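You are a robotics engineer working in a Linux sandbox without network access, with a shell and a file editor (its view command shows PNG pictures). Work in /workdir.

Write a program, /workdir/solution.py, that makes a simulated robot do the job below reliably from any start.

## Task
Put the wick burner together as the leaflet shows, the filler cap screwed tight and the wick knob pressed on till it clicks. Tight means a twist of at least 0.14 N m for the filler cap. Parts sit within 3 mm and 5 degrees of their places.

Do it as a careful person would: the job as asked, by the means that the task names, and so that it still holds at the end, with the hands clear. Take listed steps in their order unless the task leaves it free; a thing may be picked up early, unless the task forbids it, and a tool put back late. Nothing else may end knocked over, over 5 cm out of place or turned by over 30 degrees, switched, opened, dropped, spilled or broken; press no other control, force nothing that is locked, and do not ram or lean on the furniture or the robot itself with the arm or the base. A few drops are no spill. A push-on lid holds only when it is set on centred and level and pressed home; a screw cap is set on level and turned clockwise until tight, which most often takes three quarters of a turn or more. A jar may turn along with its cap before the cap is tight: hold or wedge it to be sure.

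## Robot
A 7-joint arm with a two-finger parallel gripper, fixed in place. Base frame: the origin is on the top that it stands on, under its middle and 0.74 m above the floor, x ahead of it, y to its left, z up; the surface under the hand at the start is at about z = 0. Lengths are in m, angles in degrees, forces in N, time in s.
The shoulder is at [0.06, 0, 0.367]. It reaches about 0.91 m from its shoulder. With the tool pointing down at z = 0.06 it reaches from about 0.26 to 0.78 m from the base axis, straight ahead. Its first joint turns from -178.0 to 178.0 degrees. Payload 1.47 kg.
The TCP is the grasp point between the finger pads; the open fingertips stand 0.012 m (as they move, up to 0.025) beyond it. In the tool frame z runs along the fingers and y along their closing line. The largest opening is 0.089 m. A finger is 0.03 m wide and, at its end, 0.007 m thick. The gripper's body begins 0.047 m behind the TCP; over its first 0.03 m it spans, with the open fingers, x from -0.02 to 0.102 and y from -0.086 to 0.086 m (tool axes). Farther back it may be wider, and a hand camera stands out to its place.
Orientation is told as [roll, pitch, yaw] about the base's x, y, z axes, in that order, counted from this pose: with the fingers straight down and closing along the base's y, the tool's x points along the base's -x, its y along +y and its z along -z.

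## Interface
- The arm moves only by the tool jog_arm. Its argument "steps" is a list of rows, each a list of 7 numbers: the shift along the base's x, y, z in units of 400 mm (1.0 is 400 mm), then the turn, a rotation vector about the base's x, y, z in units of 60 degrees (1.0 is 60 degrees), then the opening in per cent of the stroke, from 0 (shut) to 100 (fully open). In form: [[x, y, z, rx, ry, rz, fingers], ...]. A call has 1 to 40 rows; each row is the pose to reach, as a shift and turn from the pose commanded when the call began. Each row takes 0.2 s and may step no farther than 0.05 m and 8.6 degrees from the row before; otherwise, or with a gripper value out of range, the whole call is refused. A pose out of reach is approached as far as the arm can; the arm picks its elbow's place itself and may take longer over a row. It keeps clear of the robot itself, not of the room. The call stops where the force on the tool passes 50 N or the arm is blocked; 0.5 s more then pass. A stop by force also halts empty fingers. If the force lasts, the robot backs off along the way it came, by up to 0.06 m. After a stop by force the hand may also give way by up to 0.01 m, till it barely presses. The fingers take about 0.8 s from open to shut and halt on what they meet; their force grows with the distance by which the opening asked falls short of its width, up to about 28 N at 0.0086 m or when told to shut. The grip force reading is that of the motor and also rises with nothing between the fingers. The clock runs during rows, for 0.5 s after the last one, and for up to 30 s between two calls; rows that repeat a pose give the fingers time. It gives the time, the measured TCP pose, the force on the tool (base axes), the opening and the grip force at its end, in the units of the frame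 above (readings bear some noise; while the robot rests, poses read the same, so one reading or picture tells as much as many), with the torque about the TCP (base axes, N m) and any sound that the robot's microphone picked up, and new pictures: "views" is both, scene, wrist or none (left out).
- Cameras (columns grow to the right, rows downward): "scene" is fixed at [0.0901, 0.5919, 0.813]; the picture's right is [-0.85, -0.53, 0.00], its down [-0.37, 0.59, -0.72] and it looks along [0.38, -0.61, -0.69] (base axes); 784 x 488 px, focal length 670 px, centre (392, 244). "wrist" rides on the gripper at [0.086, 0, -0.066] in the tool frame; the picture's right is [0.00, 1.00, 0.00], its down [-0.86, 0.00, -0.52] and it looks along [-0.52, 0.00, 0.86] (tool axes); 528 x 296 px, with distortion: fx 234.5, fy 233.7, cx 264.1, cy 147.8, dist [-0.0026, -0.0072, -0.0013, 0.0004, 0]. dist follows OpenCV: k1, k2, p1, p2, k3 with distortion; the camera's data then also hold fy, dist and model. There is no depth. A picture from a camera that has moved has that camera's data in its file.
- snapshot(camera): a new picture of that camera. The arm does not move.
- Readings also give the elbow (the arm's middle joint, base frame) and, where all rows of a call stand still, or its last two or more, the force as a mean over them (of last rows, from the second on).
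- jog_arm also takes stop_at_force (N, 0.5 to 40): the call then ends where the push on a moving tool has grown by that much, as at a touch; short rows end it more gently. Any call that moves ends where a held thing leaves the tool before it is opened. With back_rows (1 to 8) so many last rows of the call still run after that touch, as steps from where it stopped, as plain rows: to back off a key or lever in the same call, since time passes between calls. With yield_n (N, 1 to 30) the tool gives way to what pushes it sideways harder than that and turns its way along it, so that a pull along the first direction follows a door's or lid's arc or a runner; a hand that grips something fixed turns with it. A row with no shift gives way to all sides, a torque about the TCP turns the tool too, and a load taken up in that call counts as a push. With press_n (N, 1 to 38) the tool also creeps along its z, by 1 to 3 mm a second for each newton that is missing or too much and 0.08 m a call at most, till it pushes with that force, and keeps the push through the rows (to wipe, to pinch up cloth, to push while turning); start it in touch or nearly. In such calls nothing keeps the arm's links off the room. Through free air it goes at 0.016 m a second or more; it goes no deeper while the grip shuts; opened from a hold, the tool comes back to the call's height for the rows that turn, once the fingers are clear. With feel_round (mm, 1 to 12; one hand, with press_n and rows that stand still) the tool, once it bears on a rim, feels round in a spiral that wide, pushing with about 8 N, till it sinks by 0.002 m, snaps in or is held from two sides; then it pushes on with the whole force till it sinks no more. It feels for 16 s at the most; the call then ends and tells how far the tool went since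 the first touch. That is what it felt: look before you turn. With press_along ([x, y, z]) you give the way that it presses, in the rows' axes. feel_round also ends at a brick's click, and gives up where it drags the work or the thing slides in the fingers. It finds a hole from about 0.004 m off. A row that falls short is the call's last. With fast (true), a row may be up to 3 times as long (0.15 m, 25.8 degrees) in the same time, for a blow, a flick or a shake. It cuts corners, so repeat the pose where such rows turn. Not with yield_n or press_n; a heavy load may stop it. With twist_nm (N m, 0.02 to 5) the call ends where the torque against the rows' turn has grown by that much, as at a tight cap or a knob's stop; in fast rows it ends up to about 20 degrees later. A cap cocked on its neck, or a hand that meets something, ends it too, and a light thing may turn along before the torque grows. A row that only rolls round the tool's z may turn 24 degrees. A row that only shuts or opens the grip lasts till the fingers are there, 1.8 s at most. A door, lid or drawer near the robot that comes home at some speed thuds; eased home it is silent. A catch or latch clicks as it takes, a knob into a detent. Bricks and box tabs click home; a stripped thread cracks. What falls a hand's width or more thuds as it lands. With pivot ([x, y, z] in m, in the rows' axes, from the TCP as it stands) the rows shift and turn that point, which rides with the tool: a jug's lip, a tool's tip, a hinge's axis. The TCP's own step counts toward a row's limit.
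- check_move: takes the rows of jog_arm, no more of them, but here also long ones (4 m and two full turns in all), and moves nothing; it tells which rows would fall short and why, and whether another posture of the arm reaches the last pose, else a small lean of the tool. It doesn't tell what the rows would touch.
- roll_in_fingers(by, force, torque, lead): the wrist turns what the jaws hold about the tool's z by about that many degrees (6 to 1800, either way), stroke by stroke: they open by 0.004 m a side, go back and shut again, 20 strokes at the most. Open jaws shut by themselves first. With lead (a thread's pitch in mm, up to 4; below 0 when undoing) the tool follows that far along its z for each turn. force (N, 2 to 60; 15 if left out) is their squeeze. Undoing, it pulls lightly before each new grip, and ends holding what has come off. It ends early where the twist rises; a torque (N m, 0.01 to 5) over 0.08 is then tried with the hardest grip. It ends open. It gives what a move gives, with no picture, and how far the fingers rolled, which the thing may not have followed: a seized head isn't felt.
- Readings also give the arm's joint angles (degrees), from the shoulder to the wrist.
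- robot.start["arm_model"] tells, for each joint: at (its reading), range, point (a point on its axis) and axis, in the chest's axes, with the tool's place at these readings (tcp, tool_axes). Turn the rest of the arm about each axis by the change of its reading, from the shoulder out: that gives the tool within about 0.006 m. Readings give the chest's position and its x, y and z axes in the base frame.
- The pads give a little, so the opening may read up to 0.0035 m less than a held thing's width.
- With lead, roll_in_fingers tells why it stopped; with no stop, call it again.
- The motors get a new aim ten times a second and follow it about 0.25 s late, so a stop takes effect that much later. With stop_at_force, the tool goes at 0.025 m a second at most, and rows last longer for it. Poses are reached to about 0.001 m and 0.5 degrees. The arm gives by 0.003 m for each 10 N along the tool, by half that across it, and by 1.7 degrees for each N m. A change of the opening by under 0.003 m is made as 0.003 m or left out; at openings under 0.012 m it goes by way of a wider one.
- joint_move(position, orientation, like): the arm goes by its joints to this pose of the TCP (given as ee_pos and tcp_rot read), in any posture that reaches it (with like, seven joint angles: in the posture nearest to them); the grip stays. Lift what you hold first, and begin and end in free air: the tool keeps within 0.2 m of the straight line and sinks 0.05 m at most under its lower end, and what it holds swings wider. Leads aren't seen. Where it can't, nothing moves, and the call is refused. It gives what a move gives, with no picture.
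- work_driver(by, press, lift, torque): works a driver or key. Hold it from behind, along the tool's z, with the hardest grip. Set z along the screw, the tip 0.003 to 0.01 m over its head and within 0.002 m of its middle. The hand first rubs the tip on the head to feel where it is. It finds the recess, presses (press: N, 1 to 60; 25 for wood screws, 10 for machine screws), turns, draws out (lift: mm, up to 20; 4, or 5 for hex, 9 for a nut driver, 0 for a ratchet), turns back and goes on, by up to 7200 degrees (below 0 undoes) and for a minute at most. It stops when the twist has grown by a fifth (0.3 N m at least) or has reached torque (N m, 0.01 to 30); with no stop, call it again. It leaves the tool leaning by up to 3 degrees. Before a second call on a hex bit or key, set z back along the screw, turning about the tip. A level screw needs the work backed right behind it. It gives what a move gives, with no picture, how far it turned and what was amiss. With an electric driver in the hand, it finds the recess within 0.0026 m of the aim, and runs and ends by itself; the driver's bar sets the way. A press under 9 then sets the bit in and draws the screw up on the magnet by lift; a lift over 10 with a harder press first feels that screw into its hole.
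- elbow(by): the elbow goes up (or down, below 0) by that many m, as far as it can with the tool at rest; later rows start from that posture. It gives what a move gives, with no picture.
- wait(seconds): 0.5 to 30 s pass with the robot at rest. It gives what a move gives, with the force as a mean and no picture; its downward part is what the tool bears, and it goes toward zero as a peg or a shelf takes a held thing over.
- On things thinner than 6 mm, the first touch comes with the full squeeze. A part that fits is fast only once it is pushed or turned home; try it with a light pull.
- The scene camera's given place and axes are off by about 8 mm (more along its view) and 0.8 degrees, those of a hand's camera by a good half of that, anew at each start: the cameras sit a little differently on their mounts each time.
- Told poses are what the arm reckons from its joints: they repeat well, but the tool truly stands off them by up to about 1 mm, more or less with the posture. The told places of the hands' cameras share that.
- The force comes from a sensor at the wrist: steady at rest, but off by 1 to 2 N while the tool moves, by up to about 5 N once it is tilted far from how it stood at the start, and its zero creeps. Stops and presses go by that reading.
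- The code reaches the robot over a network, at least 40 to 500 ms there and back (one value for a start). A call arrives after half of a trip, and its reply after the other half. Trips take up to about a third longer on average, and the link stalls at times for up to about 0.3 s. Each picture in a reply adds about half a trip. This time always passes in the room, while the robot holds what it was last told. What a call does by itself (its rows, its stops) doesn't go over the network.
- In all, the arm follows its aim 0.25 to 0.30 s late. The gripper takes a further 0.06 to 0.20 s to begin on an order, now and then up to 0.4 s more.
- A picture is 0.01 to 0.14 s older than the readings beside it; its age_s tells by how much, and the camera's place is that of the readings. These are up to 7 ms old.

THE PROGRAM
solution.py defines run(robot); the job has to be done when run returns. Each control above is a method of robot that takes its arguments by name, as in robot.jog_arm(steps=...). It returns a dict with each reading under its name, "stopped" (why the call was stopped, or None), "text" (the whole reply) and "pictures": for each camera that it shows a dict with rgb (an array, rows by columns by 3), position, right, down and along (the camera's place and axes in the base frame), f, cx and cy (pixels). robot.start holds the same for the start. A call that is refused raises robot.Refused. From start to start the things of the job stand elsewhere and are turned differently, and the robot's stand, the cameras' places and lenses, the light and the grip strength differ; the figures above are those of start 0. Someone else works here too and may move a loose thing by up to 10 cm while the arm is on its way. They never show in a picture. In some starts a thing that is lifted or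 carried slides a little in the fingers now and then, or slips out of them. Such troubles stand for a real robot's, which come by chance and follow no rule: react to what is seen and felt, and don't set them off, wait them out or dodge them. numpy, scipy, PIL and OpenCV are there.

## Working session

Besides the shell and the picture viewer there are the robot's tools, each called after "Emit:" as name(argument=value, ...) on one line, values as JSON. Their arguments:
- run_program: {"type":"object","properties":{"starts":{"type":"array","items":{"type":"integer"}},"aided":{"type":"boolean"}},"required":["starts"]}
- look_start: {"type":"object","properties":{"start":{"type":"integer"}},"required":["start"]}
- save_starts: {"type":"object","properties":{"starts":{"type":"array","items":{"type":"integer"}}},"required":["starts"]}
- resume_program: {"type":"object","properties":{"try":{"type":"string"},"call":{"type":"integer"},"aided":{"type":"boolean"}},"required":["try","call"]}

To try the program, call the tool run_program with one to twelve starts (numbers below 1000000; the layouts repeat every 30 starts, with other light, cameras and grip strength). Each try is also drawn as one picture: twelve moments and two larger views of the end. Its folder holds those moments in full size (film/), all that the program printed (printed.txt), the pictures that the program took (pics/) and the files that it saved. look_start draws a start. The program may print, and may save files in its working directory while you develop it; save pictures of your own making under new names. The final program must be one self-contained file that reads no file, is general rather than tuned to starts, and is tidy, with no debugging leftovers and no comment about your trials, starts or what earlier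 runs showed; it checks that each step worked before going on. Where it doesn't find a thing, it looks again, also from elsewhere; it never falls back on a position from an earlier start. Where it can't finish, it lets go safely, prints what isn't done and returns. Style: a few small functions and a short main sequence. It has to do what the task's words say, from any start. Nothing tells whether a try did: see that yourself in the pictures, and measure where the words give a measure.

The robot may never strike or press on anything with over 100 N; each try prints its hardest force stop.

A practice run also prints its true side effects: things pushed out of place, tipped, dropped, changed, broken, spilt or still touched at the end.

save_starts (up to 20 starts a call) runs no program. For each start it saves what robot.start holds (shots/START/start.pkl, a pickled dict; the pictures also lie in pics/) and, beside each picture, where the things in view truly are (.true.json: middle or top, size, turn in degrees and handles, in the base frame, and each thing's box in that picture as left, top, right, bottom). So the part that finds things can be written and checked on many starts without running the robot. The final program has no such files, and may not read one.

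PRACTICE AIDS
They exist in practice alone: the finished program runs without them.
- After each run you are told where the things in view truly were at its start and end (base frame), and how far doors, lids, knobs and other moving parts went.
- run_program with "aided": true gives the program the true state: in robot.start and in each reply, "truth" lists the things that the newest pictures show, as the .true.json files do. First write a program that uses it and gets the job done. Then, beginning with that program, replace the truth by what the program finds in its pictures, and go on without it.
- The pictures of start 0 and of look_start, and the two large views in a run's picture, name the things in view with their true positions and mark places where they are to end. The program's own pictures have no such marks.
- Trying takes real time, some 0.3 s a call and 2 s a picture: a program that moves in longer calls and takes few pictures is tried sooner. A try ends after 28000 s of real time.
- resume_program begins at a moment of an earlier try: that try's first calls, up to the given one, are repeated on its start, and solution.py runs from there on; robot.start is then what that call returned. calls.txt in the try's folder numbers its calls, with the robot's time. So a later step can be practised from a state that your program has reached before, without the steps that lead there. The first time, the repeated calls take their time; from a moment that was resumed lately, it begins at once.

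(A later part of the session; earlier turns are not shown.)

```bash
cd /workdir && ./build.sh && wc -l dev/*.py solution.py && cat dev/p0_head.py dev/p1b_parts.py
```

```text
    42 dev/base.py
    42 dev/devlog.py
    17 dev/e1.py
    17 dev/e10.py
    14 dev/e11.py
    14 dev/e12.py
    34 dev/e13.py
    46 dev/e14.py
    26 dev/e2.py
    40 dev/e3.py
    27 dev/e4.py
    25 dev/e5.py
    18 dev/e6.py
    15 dev/e7.py
    22 dev/e8.py
    10 dev/e9.py
    14 dev/main.py
    71 dev/p0_head.py
    97 dev/p1_shapes.py
   104 dev/p1b_parts.py
   183 dev/p2_vision.py
   219 dev/p3_arm.py
   331 dev/p4_job.py
   355 dev/p5_steps.py
  1416 solution.py
  3199 total
"""Assembles the wick burner in the leaflet's order: wicks, filler cap, knob, sleeves, spreader, shield, pan support.

Lengths are in m and angles in degrees. A pose is [x, y, z, rotation vector] in the base frame, with the
origin at the middle of a part's foot. The hand is aimed by its heading (the way its camera sticks out) and
its lean about the closing line (above 0 the camera rises).
"""
from collections import namedtuple
from contextlib import suppress
from copy import copy
from operator import itemgetter

import cv2
import numpy as np
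from scipy.linalg import null_space
from scipy.optimize import least_squares
from scipy.spatial.transform import Rotation

UP = np.array([0.0, 0.0, 1.0])
first = itemgetter(0)


class Trouble(Exception):
    """A step did not work."""


class Blocked(Trouble):
    """There is no way for the hand."""


class Lost(Trouble):
    """A part has left the fingers or its seat."""

    def __init__(self, name, place):
        super().__init__(f"the {name} has slipped away")
        self.name, self.place = name, place


def turn(vector):
    return Rotation.from_rotvec(vector, degrees=True).as_matrix()


def angles(matrix):
    return Rotation.from_matrix(matrix).as_rotvec(degrees=True)


def polar(radius, angle, z=0.0):
    angle = np.radians(angle)
    return np.stack(np.broadcast_arrays(radius * np.cos(angle), radius * np.sin(angle), z), -1)


def bearing(vector):
    return np.degrees(np.arctan2(vector[1], vector[0]))


def wrap(angle, period=360):
    return (angle + period / 2) % period - period / 2


def apart(a, b):
    """Level distance."""
    return np.linalg.norm(np.asarray(a)[..., :2] - np.asarray(b)[..., :2], axis=-1)


def upright(point, yaw=0.0):
    return np.array([*point[:3], 0.0, 0.0, yaw])


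def placed(points, pose):
    return np.asarray(points) @ turn(pose[3:]).T + pose[:3]


def sleeve(r, bore, height):
    return Shape([Solid(r, 0, height, bore=bore)],
                 [rim(r, height, STEEL), rim(bore, height, DARK - STEEL), flanks(r, 0.01, height - 0.005, DARK),
                  rim(r, 0, DARK, 1)], 0.003)


def knob(tone):
    return Shape([Solid(0.0128, 0, 0.021)], [contour(KNOB, tone)], rough=True)


def spreader(tone):
    return Shape([Solid(0.0271, 0.0052, 0.0088), Solid(0.0105, 0.01, 0.024)],
                 [rim(0.0271, 0.0088, tone, -1), rim(0.0271, 0.0052, tone, 1)])


def support(tone):
    blades = [edge for way in range(0, 360, 60) for edge in blade(way, 0.041 if way % 120 else 0.054, 0.066, tone)]
    return Shape([Solid(0.0762, 0, 0.0112, bore=0.0698), *(Solid(0.0086, 0, 0.012, at) for at in POSTS)],
                 [rim(0.0762, 0.0112, tone, -1), rim(0.0762, 0, tone, 1), rim(0.0698, 0.0112, -tone, 1),
                  rim(0.0698, 0, -tone, -1), *blades, *(rim(0.0086, 0.012, tone, -1, at) for at in POSTS)],
                 0.005, 120, 120)


KNOB = [(0.006, 0), (0.0116, 0.0037), (0.0127, 0.0178), (0.0098, 0.021)]
TUBES, POSTS = polar(0.033, np.arange(30, 360, 60)), polar(0.082, np.arange(60, 360, 120))
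NECK, SPINDLE, THREAD = polar(0.086, 120), polar(0.086, 0), 0.006
DRUM = Shape([Solid(0.1046, 0, 0.0492)],
             [rim(0.1056, 0.0492, GREEN, -1), rim(0.1056, 0, GREEN, 1), flanks(0.1056, 0.005, 0.045, GREEN),
              rim(0.0564, 0.06, RED)], 0.012)
TANK = Shape(
    [*DRUM.solids, Solid(0.056, 0, 0.0655, bore=0.0464), Solid(0.0182, 0, 0.068),
     Solid(0.0097, 0, 0.0643, NECK), Solid(0.003, 0, 0.07, SPINDLE),
     *(Solid(0.008, 0, 0.08, at) for at in TUBES), *(Solid(0.005, 0, 0.172, at) for at in POSTS)],
    [rim(0.1056, 0.0492, GREEN, -1), rim(0.0564, 0.0655, RED, -1), rim(0.0464, 0.0655, DARK, -1),
     rim(0.0182, 0.068, LIGHT), rim(0.0097, 0.0643, BRASS, -1, NECK), rim(0.0091, 0.0562, BRASS, 0, SPINDLE),
     *(rim(r, 0.08, tone, 0, at) for at in TUBES for r, tone in ((0.008, LIGHT), (0.005, DARK))),
     *(flanks(0.0049, 0.06, 0.155, DARK, at) for at in POSTS)], 0.005, 360, 360)

HOLES = np.array([(x, y, 0.004) for y in (-0.018, 0.018) for x in (-0.036, 0, 0.036)])
HOLDER = Shape([Solid(0.027, 0, 0.021, at * [1, 1, 0]) for at in HOLES],
               block(0.112, 0.076, 0.022, RED), 0.008, 180, 15)

SLOPE = np.array([0.0295, 0, 0.1325, 0, 63.2, 0])
DRAWINGS = [(-0.069, -0.157, 0.023), (0.023, -0.155, 0.025), (0.02, -0.053, 0.025), (0.015, 0.146, 0.027),
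            (0.106, -0.154, 0.024), (0.1, -0.026, 0.034), (0.099, 0.126, 0.035)]
SHEET = Shape([], [moved(edge, SLOPE) for edge in block(0.297, 0.42, 0, STEEL)
                   + [rim(r, 0, DARK, 0, np.array([x, y, 0])) for x, y, r in DRAWINGS]], 0.02, 360, 15)
LEAFLET = Shape([Solid(0.04, 0, z, np.array([0.064 - z / 2, y, 0]))
                 for y in np.linspace(-0.18, 0.18, 10) for z in np.linspace(0.04, 0.26, 6)], [])

WICK = Shape([Solid(0.0068, 0.018, 0.0316), Solid(0.0039, 0.03, 0.042)],
             [rim(0.0068, 0.0316, BRASS, -1), flanks(0.0068, 0.02, 0.0306, BRASS), rim(0.0068, 0.018, BRASS, 1),
              rim(0.0039, 0.0415, LIGHT, -1), flanks(0.0039, 0.034, 0.041, LIGHT)], 0.002)
CAP = Shape([Solid(0.0146, 0, 0.017)],
            [rim(0.0146, 0.017, BRASS, -1), rim(0.0146, 0.001, BRASS, 1), flanks(0.0146, 0.002, 0.015, BRASS)])
SHIELD = Shape([Solid(0.0619, 0, 0.098, bore=0.0586)],
               [rim(0.0619, 0.098, RED, -1), flanks(0.0613, 0.005, 0.093, RED), rim(0.0619, 0, RED, 1)], 0.008)

# A part is gripped with the fingertips at height tip, across its middle or at its wall, which has that radius, in
# any of the ways and up to play off centre; a leaning hand reaches ahead of the middle. It may turn out narrower than
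# width by give. On the way down to its seat, its foot may come to rest on a ledge. A fallen part may be tipped onto
# any of its ends, over an edge that is brink from its middle; where there is no room for that grip, it is taken awry.
Part = namedtuple("Part", "name shape tip width wall seat ledge ways play ahead give brink ends hole awry",
                  defaults=(range(0, 360, 10), 0, 0.012, 0.004, 0, (), None, None))
PARTS = {part.name: part for part in [
    *(Part(f"wick {k + 1}", WICK, 0.020, 0.014, 0, at + 0.06 * UP, 0.08) for k, at in enumerate(TUBES)),
    Part("filler cap", CAP, 0.003, 0.030, 0, NECK + 0.059 * UP, 0.0643, play=0.007),
    Part("wick knob", knob(IRON), 0.004, 0.026, 0, SPINDLE + 0.059 * UP, 0.07, play=0.007),
    Part("narrow sleeve", sleeve(0.0241, 0.0208, 0.072), 0.052, 0.048, 0, 0.058 * UP, 0.08),
    Part("wide sleeve", sleeve(0.0446, 0.0413, 0.0776), 0.061, 0.006, 0.0416, 0.058 * UP, 0.08),
    Part("flame spreader", spreader(IRON), 0.015, 0.021, 0, 0.123 * UP, 0.13),
    Part("wind shield", SHIELD, 0.081, 0.005, 0.0593, 0.052 * UP, 0.0655),
    Part("pan support", support(2 * IRON), 0.004, 0.026, 0.0627, 0.16 * UP, 0.172, (0, 120, 240))]}
WICKS = list(PARTS)[:6]
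# Two parts stand out from the tank by other tones than from the table.
FITTED = {"wick knob": knob(RED + IRON), "flame spreader": spreader(LIGHT)}


def fallen(name, edges, ends, bore=0.0, tilt=90, ahead=0.0):
    """A round part on its side with its top towards y and, if it has a hole of that bore in its foot, on its head."""
    part = PARTS[name]
    r, height = part.shape.solids[0].r, part.shape.solids[-1].z1
    on_side = np.r_[r * UP - turn([-tilt, 0, 0]) @ UP * height / 2, -tilt, 0, 0]
    on_head, length = np.array([0, 0, height, 180, 0, 0]), np.hypot(2 * r, height)
    holes = [Shape([], [moved(mouth(bore), pose)]) if bore else None for pose in (on_side, on_head)]
    shape = Shape([Solid(length / 2, 0, 2 * r)], [moved(edge, on_side) for edge in edges],
                  0.004, 360 // len(ends), 20, True)
    lying = part._replace(shape=shape, ways=(0, 180), brink=height / 2, ends=ends, hole=holes[0])
    if part.wall:
        return [lying._replace(tip=r - 0.022, ahead=(0.004 - height / 2) / 0.56)]
    lying = lying._replace(tip=r / 4, play=0.007, ahead=ahead)
    width, ways = (length, range(0, 360, 30)) if length < 0.05 else (height, (90, 270))
    awry = lying._replace(tip=max(r / 4, 2 * r - 0.025), width=width, ways=ways, ahead=0, give=width - 0.01, ends=())
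    return [lying._replace(awry=awry)] + [part._replace(brink=r, ends=(1, -1), hole=holes[1])] * bool(bore)


STICK = [barrel(0.0045, 0, 0.018, BRASS), barrel(0.0068, 0.018, 0.0316, BRASS), barrel(0.0039, 0.0316, 0.042, STEEL)]
FALLEN = {name: fallen(name, *look) for name, *look in [
    *((wick, STICK, (1,), 0, 90, 0.009) for wick in WICKS),
    ("filler cap", [barrel(0.0146, 0, 0.017, BRASS)], (1,), 0.0105),
    ("wick knob", [contour(KNOB, IRON)], (1,), 0.0035, 78),
    ("narrow sleeve", [barrel(0.0241, 0, 0.072, MESH)], (1, -1)),
    ("wide sleeve", [barrel(0.0446, 0, 0.0776, MESH)], (1, -1)),
    ("wind shield", [barrel(0.0619, 0, 0.098, RED)], (1, -1))]}
```

```bash
cd /workdir && cat dev/p1_shapes.py dev/p2_vision.py
```

```text
# ---------------------------------------------------------------- the things' shapes

# A solid is an upright cylinder or tube. An edge gives, for a place of the eye, points on it with their directions
# along it and outward, and the tone of which its inner side has more. A shape is searched for in steps of pitch and,
# over the period in which it repeats itself, of swing. The solids of a rough shape only enclose it.
Solid = namedtuple("Solid", "r z0 z1 at bore", defaults=(np.zeros(3), 0.0))
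Shape = namedtuple("Shape", "solids edges pitch period swing rough", defaults=(0.004, 1, 1, False))
# A tone weighs a picture's red, green, blue and grain.
LIGHT, BRASS, RED, GRAIN = np.array([[1 / 3, 1 / 3, 1 / 3, 0], [0.5, 0.3, -0.8, 0], [1, -1, 0, 0], [0, 0, 0, 1]])
DARK, GREEN = -LIGHT, -RED
STEEL, IRON, MESH = LIGHT / 2 - BRASS, DARK / 4 - BRASS, GRAIN / 5 - 2 * BRASS


def rim(r, z, tone, half=0, at=np.zeros(3)):
    """A level circle; half keeps the part that faces the eye (1) or faces away (-1)."""
    outward = polar(1, np.linspace(0, 360, int(16 + 800 * r), endpoint=False))
    points = at + r * outward + z * UP
    along, tones = np.cross(UP, outward), np.tile(tone, (len(points), 1))

    def edge(eye):
        keep = half * ((eye - points) * outward).sum(1) >= 0
        return points[keep], along[keep], outward[keep], tones[keep]
    return edge


def line(start, end, outward, tone):
    count = int(3 + 150 * np.linalg.norm(end - start))
    along = (end - start) / np.linalg.norm(end - start)
    return np.linspace(start, end, count), *(np.tile(v, (count, 1)) for v in (along, outward, tone))


def face(start, end, height, tone):
    """An upright face on the right of a line. Its lower edge shows if the eye sees the face, else its upper edge."""
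    outward = polar(1, bearing(end - start) - 90)
    lower, upper = (line(start + z * UP, end + z * UP, outward, tone) for z in (0, height))
    return lambda eye: lower if (eye - start) @ outward > 0 else upper


def block(length, width, height, tone):
    corners = np.array([(1, 1, 0), (-1, 1, 0), (-1, -1, 0), (1, -1, 0)]) * [length, width, 0] / 2
    return [face(corners[k - 1], corners[k], height, tone) for k in range(4)]


def flanks(r, z0, z1, tone, at=np.zeros(3)):
    """The two lines that bound an upright cylinder."""
    def edge(eye):
        spread = np.degrees(np.arccos(r / max(r, apart(eye, at))))
        sides = polar(1, bearing(eye - at) + np.array([-spread, spread]))
        lines = [line(at + r * side + z0 * UP, at + r * side + z1 * UP, side, tone) for side in sides]
        return [np.concatenate(part)[:None if spread else 0] for part in zip(*lines)]
    return edge


def contour(profile, tone):
    """The outline of a convex turned part whose corners have these radii and heights."""
    corners = np.vstack([polar(r, np.arange(0, 360, 10), z) for r, z in profile])
    middle, shares = corners.mean(0), np.arange(40) / 40

    def edge(eye):
        flat = (corners - eye) @ null_space([middle - eye]) / ((corners - eye) @ (middle - eye))[:, None]
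        ring = cv2.convexHull(np.float32(flat), returnPoints=False).ravel()
        way = apart(flat[ring], flat[np.roll(ring, 1)]).cumsum()
        points, ahead = (np.transpose([np.interp(shares + step, way / way[-1], x, period=1) for x in corners[ring].T])
                         for step in (0, 0.005))
        return points, ahead - points, points - middle, np.tile(tone, (len(points), 1))
    return edge


def barrel(r, z0, z1, tone):
    return contour([(r, z0), (r, z1)], tone)


def mouth(bore):
    """The dark hole in a part's foot, which shows only from below."""
    hole = rim(bore, 0, DARK)
    return lambda eye: [values[:None if eye[2] < -0.3 * apart(eye, UP) else 0] for values in hole(eye)]


def blade(angle, r0, r1, tone):
    """The two faces of an arm of the pan support."""
    ends, beside = polar(np.array([r0, r1]), angle, 0.0147), polar(0.00275, angle - 90)
    return [face(*(ends + beside), 0.0106, tone), face(*(ends[::-1] - beside), 0.0106, tone)]


def moved(edge, pose):
    axes = turn(pose[3:])

    def moved_edge(eye):
        points, along, outward, tones = edge((eye - pose[:3]) @ axes)
        return points @ axes.T + pose[:3], along @ axes.T, outward @ axes.T, tones
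    return moved_edge


def solids_at(shape, pose):
    return [s._replace(at=placed(s.at, pose) * [1, 1, 0], z0=s.z0 + pose[2], z1=s.z1 + pose[2]) for s in shape.solids]


# ---------------------------------------------------------------- seeing

def sample(image, pixels, mode):
    if not pixels.size:
        return np.zeros(pixels.shape[:2] + image.shape[2:])
    return cv2.remap(image, pixels.astype(np.float32), None, mode, borderMode=cv2.BORDER_REPLICATE)


class Shot:
    """A picture with its camera. mount is the camera's true offset: shift and turn in its own axes."""

    def __init__(self, picture, mount=np.zeros(6), masked=()):
        self.data, self.mount = picture, mount
        rgb = cv2.GaussianBlur(picture["rgb"].astype(np.float32), (0, 0), 0.6)
        grey = np.log(rgb.mean(-1) + 8)
        self.layers = np.dstack([rgb, 600 * cv2.blur(np.abs(grey - cv2.medianBlur(grey, 5)), (3, 3))])
        self.free = np.zeros(grey.shape, np.uint8)
        self.free[3:-3, 3:-3] = 1
        for corners in masked:
            self.mask(corners)

    def mask(self, corners):
        hull = cv2.convexHull(np.int32(self.project(corners).round()))
        cv2.fillConvexPoly(self.free, hull, 0)
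        cv2.polylines(self.free, [hull], True, 0, 5)

    def without(self, solids, pose=np.zeros(6)):
        """A copy in which what the solids cover is masked."""
        shot, around = copy(self), np.arange(0, 360, 15)
        shot.free = self.free.copy()
        for s in solids:
            for sector in around[:, None] + [0, 15] if s.bore else [around]:
                corners = np.vstack([polar(r, sector, z) for r in (s.bore, s.r) for z in (s.z0, s.z1)])
                shot.mask(placed(s.at + corners, pose))
        return shot

    def camera(self, mount=None):
        mount = self.mount if mount is None else mount
        axes = np.array([self.data[k] for k in ("right", "down", "along")]).T
        return self.data["position"] + axes @ mount[:3], axes @ turn(mount[3:])

    def project(self, points, mount=None):
        eye, axes = self.camera(mount)
        seen = (points - eye) @ axes
        x, y = np.moveaxis(np.clip(seen[..., :2] / np.maximum(seen[..., 2:], 1e-3), -1.6, 1.6), -1, 0)
        k1, k2, p1, p2, k3 = self.data.get("dist", np.zeros(5))
        r2 = x * x + y * y
        gain = 1 + r2 * (k1 + r2 * (k2 + r2 * k3))
        column = self.data["f"] * (x * gain + 2 * p1 * x * y + p2 * (r2 + 2 * x * x))
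        row = self.data.get("fy", self.data["f"]) * (y * gain + p1 * (r2 + 2 * y * y) + 2 * p2 * x * y)
        return np.stack([column + self.data["cx"], row + self.data["cy"]], -1)

    def colour(self, pixels):
        return sample(self.layers, pixels, cv2.INTER_LINEAR)

    def hue(self, pixels):
        colour = np.log(self.colour(pixels)[..., :3] + 8)
        return colour - colour.mean(-1, keepdims=True)

    def shows(self, pixels):
        return sample(self.free, pixels, cv2.INTER_NEAREST) > 0

    def covers(self, points):
        """Whether the points lie in the picture or near it."""
        return (np.abs(self.project(points) / self.free.shape[::-1] - 0.5) < 0.68).all(-1)

    def contrast(self, pixels, normals, tones, width):
        """How much more of its tone the inner side of each edge has, from -1 to 1."""
        step = np.log((self.colour(pixels - width * normals) + 8) / (self.colour(pixels + width * normals) + 8))
        return np.tanh((step * tones).sum(-1) / 0.15)


def hidden(points, eye, solids, margin=-3e-4):
    """Which points any of the solids, grown by the margin, hides from the eye."""
    if not solids:
        return np.zeros(len(points), bool)
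    r, z0, z1, at, bore = (np.array(values) for values in zip(*solids))
    start, ray = points[:, None] - at, (eye - points)[:, None]
    low, high = np.sort([(z - start[..., 2]) / ray[..., 2] for z in (z0 - margin, z1 + margin)], 0).clip(0, 1)
    nearest = (-(start * ray)[..., :2].sum(-1) / (ray[..., :2] ** 2).sum(-1)).clip(low, high)
    least, *ends = (apart(start, -along[..., None] * ray) for along in (nearest, low, high))
    return ((high > low) & (least < r + margin) & (np.maximum(*ends) > bore - margin)).any(1)


def outline(shape, pose, shot):
    """The edges that a shot shows of a shape: points in the shape's frame, outward normals in the picture, tones."""
    eye = (shot.camera()[0] - pose[:3]) @ turn(pose[3:])
    points, along, outward, tones = (np.concatenate(part) for part in zip(*(edge(eye) for edge in shape.edges)))
    pixels, ahead, beside = (shot.project(placed(points + 1e-4 * d, pose)) for d in (0, along, outward))
    normals = (ahead - pixels)[:, ::-1] * [1, -1]
    normals *= np.sign(((beside - pixels) * normals).sum(1, keepdims=True))
    normals /= np.linalg.norm(normals, axis=1, keepdims=True) + 1e-12
    clear = ~hidden(points + 0.001 * (eye - points) / np.linalg.norm(eye), eye, [] if shape.rough else shape.solids)
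    return points[clear], normals[clear], tones[clear]


def match(shape, pose, shots, shifts=np.zeros((1, 3)), slack=0.0):
    """How well the shape's edges show, up to 1, at each shift from the pose, if they may be off by slack."""
    total, weight = np.zeros((2, len(shifts)))
    for shot in shots:
        if shot.covers(pose[:3] + shifts).any():
            points, normals, tones = outline(shape, pose, shot)
            pixels = shot.project(placed(points, pose) + shifts[:, None])
            shown = shot.shows(pixels) / max(len(points), 1)
            width = 1.2 + slack * shot.data["f"] / np.linalg.norm(shot.camera()[0] - pose[:3])
            total += (shot.contrast(pixels, normals, tones, width) * shown).sum(1)
            weight += shown.sum(1)
    return total / (weight + 0.2 * len(shots))


def search(shape, shots, middle, span, step, yaws, merit=lambda places: 1):
    """Upright poses within span of middle at which the shape shows well, the best first. merit weighs places."""
    def grid(count, pitch):
        ticks = (np.arange(count) - (count - 1) / 2) * pitch
        return np.array([(x, y, 0) for x in ticks for y in ticks])

    tiles = int(np.ceil(span / min(15 * step, 0.1)))
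    count = int(np.ceil(2 * span / step / tiles))
    shifts, found = grid(count, step), []
    for tile in middle[:3] + grid(tiles, count * step):
        weights = merit(tile + shifts)
        for yaw in yaws if np.max(weights) > 0.3 else ():
            scores = weights * match(shape, upright(tile, yaw), shots, shifts, 0.4 * step)
            found.append((scores.max(), upright(tile + shifts[scores.argmax()], yaw)))
    return [pose for _, pose in sorted(found, key=first, reverse=True)]


def trace(shape, pose, shot, reach):
    """Pairs points of the shape's outline with the nearest fitting edge pixels within reach."""
    points, normals, tones = outline(shape, pose, shot)
    offsets = np.arange(-reach, reach + 0.1, 0.25)
    across = normals[:, None]
    pixels = shot.project(placed(points, pose))[:, None] + offsets[:, None] * across
    slope = np.linalg.norm((shot.colour(pixels - 0.6 * across) - shot.colour(pixels + 0.6 * across))[..., :3], axis=-1)
    peak = (slope[:, 1:-1] >= slope[:, :-2]) & (slope[:, 1:-1] > slope[:, 2:])
    fitting = shot.contrast(pixels, across, tones[:, None], 1.0) > 0.25
    merit = (slope * fitting * shot.shows(pixels) / (1 + (offsets / reach) ** 2))[:, 1:-1] * peak
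    each, best = np.arange(len(points)), merit.argmax(1) + 1
    before, top, after = (slope[each, best + k] for k in (-1, 0, 1))
    nudge = 0.125 * (after - before) / np.maximum(2 * top - before - after, 1e-6)
    good = merit.max(1) > 3
    return points[good], normals[good], (pixels[each, best] + nudge[:, None] * normals)[good]


def refine(shape, pose, shots, freedom, reaches=(4, 2.5, 1.5, 1.5)):
    """Fits the pose to the pictures. Each row of freedom is a way in which it may differ, at its likely size."""
    def changed(x):
        change = x @ freedom
        return np.r_[pose[:3] + change[:3], angles(turn(change[3:]) @ turn(pose[3:]))]

    def misfit(x):
        return np.concatenate([((shot.project(placed(points, changed(x))) - pixels) * normals).sum(1)
                               for shot, (points, normals, pixels) in zip(shots, pairs)] + [0.5 * x])

    x = np.zeros(len(freedom))
    for reach in reaches:
        pairs = [trace(shape, changed(x), shot, reach) for shot in shots]
        x = least_squares(misfit, x, loss="soft_l1", f_scale=0.2 * reach, xtol=1e-4).x
    return changed(x)


LEVEL = np.diag([0.01, 0.01, 0, 0, 0, 5])[[0, 1, 5]]
LOOSE = np.diag([0.01, 0.01, 0.01, 2, 2, 5])


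def spot(shape, shots, near, span, swing=0):
    """The match and the upright pose of a shape whose pose is nearly known."""
    steps = int(min(swing, shape.period / 2) / 4)
    yaws = near[5] + 4 * np.arange(-steps, steps + 1)
    poses = [refine(shape, pose, shots, LEVEL[:2 + (shape.period > 1)])
             for pose in search(shape, shots, near, span, 0.002, yaws)[:2]]
    return max([(match(shape, pose, shots)[0], pose) for pose in poses], key=first)


def find(shape, shots, near, span, merit=lambda places: 1, swing=180):
    """The match and the upright pose of a shape within span of a place and within swing of its turn."""
    turns = wrap(np.arange(0, shape.period, shape.swing), shape.period)
    yaws = near[5] + turns[np.abs(turns) <= swing]
    found = [spot(shape, shots, pose, shape.pitch, min(swing, 0.6 * shape.swing))
             for pose in search(shape, shots, near, span, shape.pitch, yaws, merit)[:4]]
    return max([(score * np.max(merit(pose[None, :3])), pose) for score, pose in found], key=first, default=(0, near))
```

```bash
cd /workdir && cat dev/p3_arm.py dev/main.py dev/devlog.py dev/e14.py
```

```text
# ---------------------------------------------------------------- the arm

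STROKE = 0.089
HIGH = 0.30
SHOULDER = np.array([0.06, 0.0, 0.367])
PLINTH = Solid(0.07, 0, 0.3, SHOULDER * [1, 1, 0])
LENS, GAZE = np.array([0.086, 0.0, -0.066]), np.array([-0.423, 0.0, 0.906])
# Boxes (low corner, high corner) in the tool frame round the camera, its bracket, the palm, its plug and the wrist.
BODY = [([0.066, -0.018, -0.092], [0.107, 0.018, -0.045]), ([0.030, -0.010, -0.135], [0.080, 0.010, -0.070]),
        ([-0.030, -0.058, -0.170], [0.030, 0.058, -0.062]), ([-0.062, -0.020, -0.170], [0.042, 0.020, -0.080]),
        ([-0.055, -0.055, -0.330], [0.055, 0.055, -0.170])]


def attitude(heading, lean=0.0):
    """The tool's axes, as columns."""
    return turn(heading * UP) @ np.diag([1.0, -1.0, -1.0]) @ turn([0, lean, 0])


def heading_of(axes):
    return bearing(axes[:, 1]) + 90


def lean_of(axes):
    return np.degrees(np.arccos(min(1, -axes[2, 2])))


def way_up(axes):
    """The hand's way out for each unit of height: straight up, and backwards too if it leans far."""
    return UP - axes[:, 2] * [1, 1, 0] * (lean_of(axes) > 20)


def outward_of(tcp, axes):
    """The bearing of the wrist from the shoulder."""
    return bearing(tcp - 0.27 * axes[:, 2] - SHOULDER)


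def twist_of(tcp, axes):
    """About how far the last joint is from its mid range."""
    return wrap(heading_of(axes) - outward_of(tcp, axes))


def posture(tcp, axes):
    """The bends of the shoulder, the elbow and the wrist at a hand pose, elbow on top, and points along the forearm."""
    side = polar(1, outward_of(tcp, axes) + 90)
    offset = np.cross(axes[:, 2], side)
    wrist = tcp - 0.247 * axes[:, 2] - 0.076 * offset / np.linalg.norm(offset) - SHOULDER
    span = np.linalg.norm(wrist)
    cosines = [wrist[2] / span, (span ** 2 - 0.0347) / (0.5954 * span), (span ** 2 - 0.212) / 0.2091]
    slope, rise, bend = np.degrees(np.arccos(np.clip(cosines, -1, 1)))
    shoulder, elbow = slope - rise - 10.2, bend + 23
    along = turn((shoulder + elbow) * side) @ UP
    forearm = [wrist - back * along + out * side
               for back in np.arange(0, 0.35, 0.02) for out in ((-0.055, 0, 0.035) if back < 0.11 else (0,))]
    return (shoulder, elbow, np.degrees(np.arccos(along @ axes[:, 2]))), SHOULDER + forearm


def summit(tcp, axes, height):
    """The pose at a height above a hand pose. Away from the robot, it is upright and drawn in as the reach asks."""
    top = tcp + max(height - tcp[2], 0) * way_up(axes)
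    if apart(top, SHOULDER) > 0.35:
        axes = attitude(heading_of(axes))
    while apart(top, SHOULDER) > 0.35 and posture(top, axes)[0][1] < 45:
        top -= polar(0.01, outward_of(top, axes))
    return top, axes


def fingertip(gap):
    """How far the fingers reach beyond the TCP."""
    return np.sqrt(0.055 ** 2 - (gap / 2 - 0.009) ** 2) - 0.030


def finger_boxes(gap):
    """Boxes round both fingers and their links."""
    tip, y = fingertip(gap), gap / 2
    one = [([-0.015, y, tip - 0.018], [0.015, y + 0.007, tip]),
           ([-0.016, y, tip - 0.038], [0.016, y + 0.013, tip - 0.018]),
           ([-0.017, y, tip - 0.052], [0.017, y + 0.028, tip - 0.038]),
           ([-0.020, y, -0.085], [0.020, max(y + 0.042, 0.06), tip - 0.052])]
    return [np.array(box) * [1, way, 1] for box in one for way in (1, -1)]


def box_points(box, pitch):
    """Points on a box's faces."""
    ticks = [np.linspace(a, b, 2 + int(abs(b - a) / pitch)) for a, b in zip(*box)]
    points = np.stack(np.meshgrid(*ticks), -1).reshape(-1, 3)
    return points[(points[:, None] == box).any((1, 2))]


def facing(point, heading, lean, distance):
    """The hand pose from which the camera has a point in clear view above the fingers."""
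    axes = attitude(heading, lean)
    return point - axes @ (LENS + distance * GAZE), axes


def in_hand(tcp, axes, pose):
    """A pose in the tool frame."""
    return np.r_[(pose[:3] - tcp) @ axes, angles(axes.T @ turn(pose[3:]))]


def hand_for(hold, pose):
    """The hand pose that puts what it holds at a pose."""
    axes = turn(pose[3:]) @ turn(hold[3:]).T
    return pose[:3] - axes @ hold[:3], axes


class Arm:
    """The robot with its latest readings. hold is the pose in the tool frame of the part that it holds."""

    def __init__(self, robot):
        self.robot, self.reply, self.opening = robot, robot.start, 0.0
        self.mount, self.part, self.hold, self.tried = np.zeros(6), None, None, []

    @property
    def tcp(self):
        return np.array(self.reply["ee_pos"])

    @property
    def axes(self):
        return Rotation.from_euler("xyz", self.reply["tcp_rot"], degrees=True).as_matrix() @ np.diag([-1, 1, -1])

    @property
    def carried(self):
        """The pose of the held part."""
        return np.r_[self.tcp + self.axes @ self.hold[:3], angles(self.axes @ turn(self.hold[3:]))]

    @property
    def high(self):
        """The height at which the hand and what it holds pass over everything."""
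        return HIGH + (np.linalg.norm(self.hold[[0, 2]]) if self.part else 0)

    def path(self, stops, pace, sweep=8.0):
        """Poses through the stops, on arcs round the shoulder, spinning the way round that the last joint allows."""
        tcp, axes, joint, poses = self.tcp, self.axes, self.reply["joint angles"][6], []
        twist = wrap(twist_of(tcp, axes) + joint) - joint
        for end, end_axes in stops:
            swing = wrap(outward_of(end, end_axes) - outward_of(tcp, axes))
            spin = twist_of(end, end_axes) - twist
            spin = wrap(spin) if abs(wrap(spin)) < 20 else spin
            shift = turn(-swing * UP) @ (end - SHOULDER) - (tcp - SHOULDER)
            tilt = angles((turn((swing + spin) * UP) @ axes).T @ end_axes)
            length = np.linalg.norm(shift) + np.radians(abs(swing)) * apart([tcp, end], SHOULDER).max()
            count = int(max(length / pace, (max(abs(spin), abs(swing + spin)) + np.linalg.norm(tilt)) / sweep)) + 1
            poses += [(SHOULDER + turn(s * swing * UP) @ (tcp - SHOULDER + s * shift),
                       turn(s * (swing + spin) * UP) @ axes @ turn(s * tilt)) for s in np.arange(1, count + 1) / count]
            tcp, axes, twist = end, end_axes, twist + spin
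        return poses

    def rows(self, poses):
        opening = 100 * self.opening / STROKE
        return [[*((tcp - self.tcp) / 0.4).tolist(), *(angles(axes @ self.axes.T) / 60).tolist(), opening]
                for tcp, axes in poses]

    def reaches(self, stops):
        text = self.robot.check_move(steps=self.rows(self.path(stops, 0.2, 45)))["text"]
        if "every row is in reach" not in text: note("   ?", text[18:110].replace("\n", " ")) #DBG
        return "every row is in reach" in text

    def jog(self, poses, **feel):
        """Tells whether the hand got through the poses. Only a move that feels its way may be stopped."""
        self.reply = self.robot.jog_arm(steps=self.rows(poses), **feel)
        shut = self.part and self.reply["finger_gap"] < max(self.part.width / 2 - 0.002, 0.0012)
        if shut or self.part and "left the tool" in self.reply["text"]:
            name, self.part = self.part.name, None
            raise Lost(name, self.carried)
        if self.reply["stopped"] and not feel:
            raise Trouble(self.reply["stopped"])
        return not self.reply["stopped"] and "out of reach" not in self.reply["text"]

    def follow(self, stops, pace=0.035, rest=0, **feel):
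        poses = self.path(stops, pace)
        poses += poses[-1:] * rest
        count = 40 if pace < 0.01 else 18
        return all(self.jog(poses[k:k + count], **feel) for k in range(0, len(poses), count))

    def move(self, tcp, axes=None, **options):
        return self.follow([(tcp, self.axes if axes is None else axes)], **options)

    def touch(self, tcp, axes, pace=0.004, force=4):
        """Feels its way to a pose, trying again after each stop until it gets no farther."""
        before = np.inf
        while np.linalg.norm(self.tcp - before) > 0.001:
            before = self.tcp
            if self.move(tcp, axes, pace=pace, rest=1, stop_at_force=force):
                return True
        return False

    def route(self, tcp, axes):
        """Stops that lead to a pose over the top of everything."""
        return [summit(self.tcp, self.axes, self.high), summit(tcp, axes, self.high), (tcp, axes)]

    def travel(self, tcp, axes):
        return self.follow(self.route(tcp, axes), rest=1)

    def home(self, outward):
        """Rises and takes up an easy posture, with the elbow on top."""
        tcp, axes = SHOULDER * [1, 1, 0] + polar(0.42, outward, self.high + 0.06), attitude(outward)
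        if not self.travel(tcp, axes) or np.abs(self.reply["joint angles"][2::2]).max() > 15:
            orientation = Rotation.from_matrix(axes @ np.diag([-1, 1, -1])).as_euler("xyz", degrees=True)
            with suppress(self.robot.Refused):
                self.reply = self.robot.joint_move(position=tcp.tolist(), orientation=orientation.tolist(),
                                                   like=[float(outward), 0, 0, 115, 0, 65, 0])
            if np.abs(self.reply["joint angles"][2::2]).max() > 15: note("home failed", self.reply["joint angles"]) #DBG

    def set_opening(self, opening):
        self.part, self.opening = None, opening
        self.jog([(self.tcp, self.axes)] * 3)

    def shot(self, whole=False):
        """A picture from the hand camera, with the fingers masked and, unless whole, what they hold."""
        picture = self.robot.snapshot(camera="wrist")["pictures"]["wrist"]
        fingers = [self.tcp + box_points(box, 1) @ self.axes.T for box in finger_boxes(self.reply["finger_gap"])]
        shot = Shot(picture, self.mount, fingers)
        return shot.without(self.part.shape.solids, self.carried) if self.part and not whole else shot

    def view(self, tcp, axes):
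        self.travel(tcp, axes)
        return self.shot()


def run(robot):
    robot = Spy(robot) #DBG
    arm, bench, left = Arm(robot), Bench(), list(PARTS)
    try:
        survey(arm, bench)
        while left:
            note("=====", left[0]) #DBG
            fit(arm, bench, left[0])
            left.pop(0)
    except (Trouble, robot.Refused) as trouble:
        print(f"Not done: {', '.join(left)} ({trouble})")
    except Exception: dump(); raise #DBG
    withdraw(arm, bench)
    dump() #DBG
import pickle,time
LOG=[]; TXT=[]; SPY=[]; T0=time.process_time()
def note(*a): TXT.append(('#%d t%.0f '%(SPY[0].n,SPY[0].last['time_s']) if SPY else '')+' '.join(str(x) for x in a))
def things(rep):
    D={}
    for t in rep.get('truth') or []: D.setdefault(t['name'],[]).append(t)
    return D
class Spy:
    def __init__(s,robot): s._r=robot; s.start=robot.start; s.Refused=robot.Refused; s.last=s.seen=robot.start; s.tag=''; s.n=0; s.verbose=False; SPY[:]=[s]; LOG[:]=[('start',robot.start)]; TXT[:]=[]; s.known=things(robot.start); s.calls=[]
    def __getattr__(s,name):
        f=getattr(s._r,name)
        def g(**kw):
            s.n+=1; rep=f(**kw)
            if name=='snapshot':
                s.seen=rep; s.known.update(things(rep))
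                LOG.append((s.tag,dict(s.last,pictures=rep['pictures'],truth=rep.get('truth'),call=s.n)))
            elif name!='check_move':
                s.last=rep
                extra=[l for l in rep['text'].split('\n') if l.split(':')[0] not in ('time_s','ee_pos','tcp_rot','force','ft_torque','finger_gap','grip_force','joint angles','elbow','chest position','chest axes','mean force','stops so far',"joints allow a turn about the tool's z of")]
                line='#%d %s t=%.0f %s %s F %s T %s gap %s %s J %s %s %s'%(s.n,name[:4],rep['time_s'],rep['ee_pos'],rep['tcp_rot'],rep['force'],rep['ft_torque'],rep['finger_gap'],rep['grip_force'],rep['joint angles'],{k:v for k,v in kw.items() if k!='steps'} or '',extra or '')
                s.calls.append(line)
                if extra: note('   !',extra)
            return rep
        return g
def dump():
    note('cpu %.0f'%(time.process_time()-T0))
    pickle.dump(LOG,open('log.pkl','wb')); open('notes.txt','w').write('\n'.join(TXT)+'\n'); open('moves.txt','w').write('\n'.join(SPY[0].calls)+'\n')

np.set_printoptions(suppress=True,linewidth=200,precision=4)
TRUE={'tank':'stove tank','narrow sleeve':'narrow burner sleeve','wide sleeve':'wide burner sleeve',**{f'wick {k}':'stove wick' for k in range(1,7)}}
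def report(arm,name,pose,what,**more):
    ts=arm.robot.known.get(TRUE.get(name,name))
    LOG[-1][1].setdefault('est',[]).append((name,what,np.array(pose),more)) if isinstance(LOG[-1][1],dict) else 0
    if not ts: return note(name,what,pose)
    t=min(ts,key=lambda t:np.linalg.norm(np.array(t['centre'])-pose[:3]))
    note(name,what,pose[:3].round(3),'true-est',((np.r_[t['centre'][:2],t['foot_top_z'][0]]-pose[:3])*1e3).round(1),'tilt',t['tilt'],'yaw',t['yaw'],pose[3:].round(1),'' if TRUE.get(name,name) in things(arm.robot.seen) else '(old)')
def check_hold(arm, what):
    if not arm.robot.known: return
    arm.robot.tag = arm.part.name + " " + what
    arm.shot(); report(arm, arm.part.name, arm.carried, what + " by grip", hold=arm.hold.copy())


PLAN = []
RNG = []


def place(arm, bench, name):
    fetch(arm, bench, name)
    if name in PLAN:
        PLAN.remove(name); rng = RNG[0]
        places = [p for p in bench.tank[:3] + polar(rng.uniform(0.13, 0.28, 300), rng.uniform(0, 360, 300))
                  if clearance(p[None], bench.solids(name), 0.2) > 0.015 + extent(PARTS[name].shape) and 0.25 < apart(p, SHOULDER) < 0.68
                  and bench.ring(bench.shots, p[None], 0.03)[0] > 0.7 and (p - bench.tank[:3]) @ polar(1, bench.outward + 90) < 0.08]
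        p = places[0]; axes = attitude(bearing(p - SHOULDER))
        tcp = p + rng.uniform(0.2, 0.3) * UP - (axes @ arm.hold[:3]) * [1, 1, 0]
        arm.travel(tcp - 0.02 * UP, axes)
        width, arm.part = arm.part.width, None
        arm.opening = width + 0.012
        way = polar(0.008, rng.uniform(0, 360), 0.005)
        arm.jog([(arm.tcp + k * way, turn(k * polar(2.5, 77)) @ axes) for k in range(1, 5)])
        note("FORCED DROP", name, arm.carried[:3])
        raise Lost(name, arm.carried)
    set_aside(arm, bench, SHOULDER)


def inspect(arm, bench, name): note("RECOVERED", name)
def screw_tight(arm, bench, name): pass
press_home = screw_tight


def run(robot):
    RNG.append(np.random.default_rng(int(robot.start["pictures"]["scene"]["rgb"].sum())))
    names = ["wick 1", "wick knob", "narrow sleeve", ["filler cap", "flame spreader", "wind shield"][RNG[0].integers(3)]]
    PLAN[:] = names
    robot = Spy(robot)
    arm, bench = Arm(robot), Bench()
    try:
        survey(arm, bench)
        for name in names:
            note("=====", name)
            if robot.last["time_s"] > 2200: break
            try:
                fit(arm, bench, name)
            except Trouble as t:
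                print("NOT DONE", t); withdraw(arm, bench); bench.upset.clear()
        withdraw(arm, bench)
    finally:
        dump()
```

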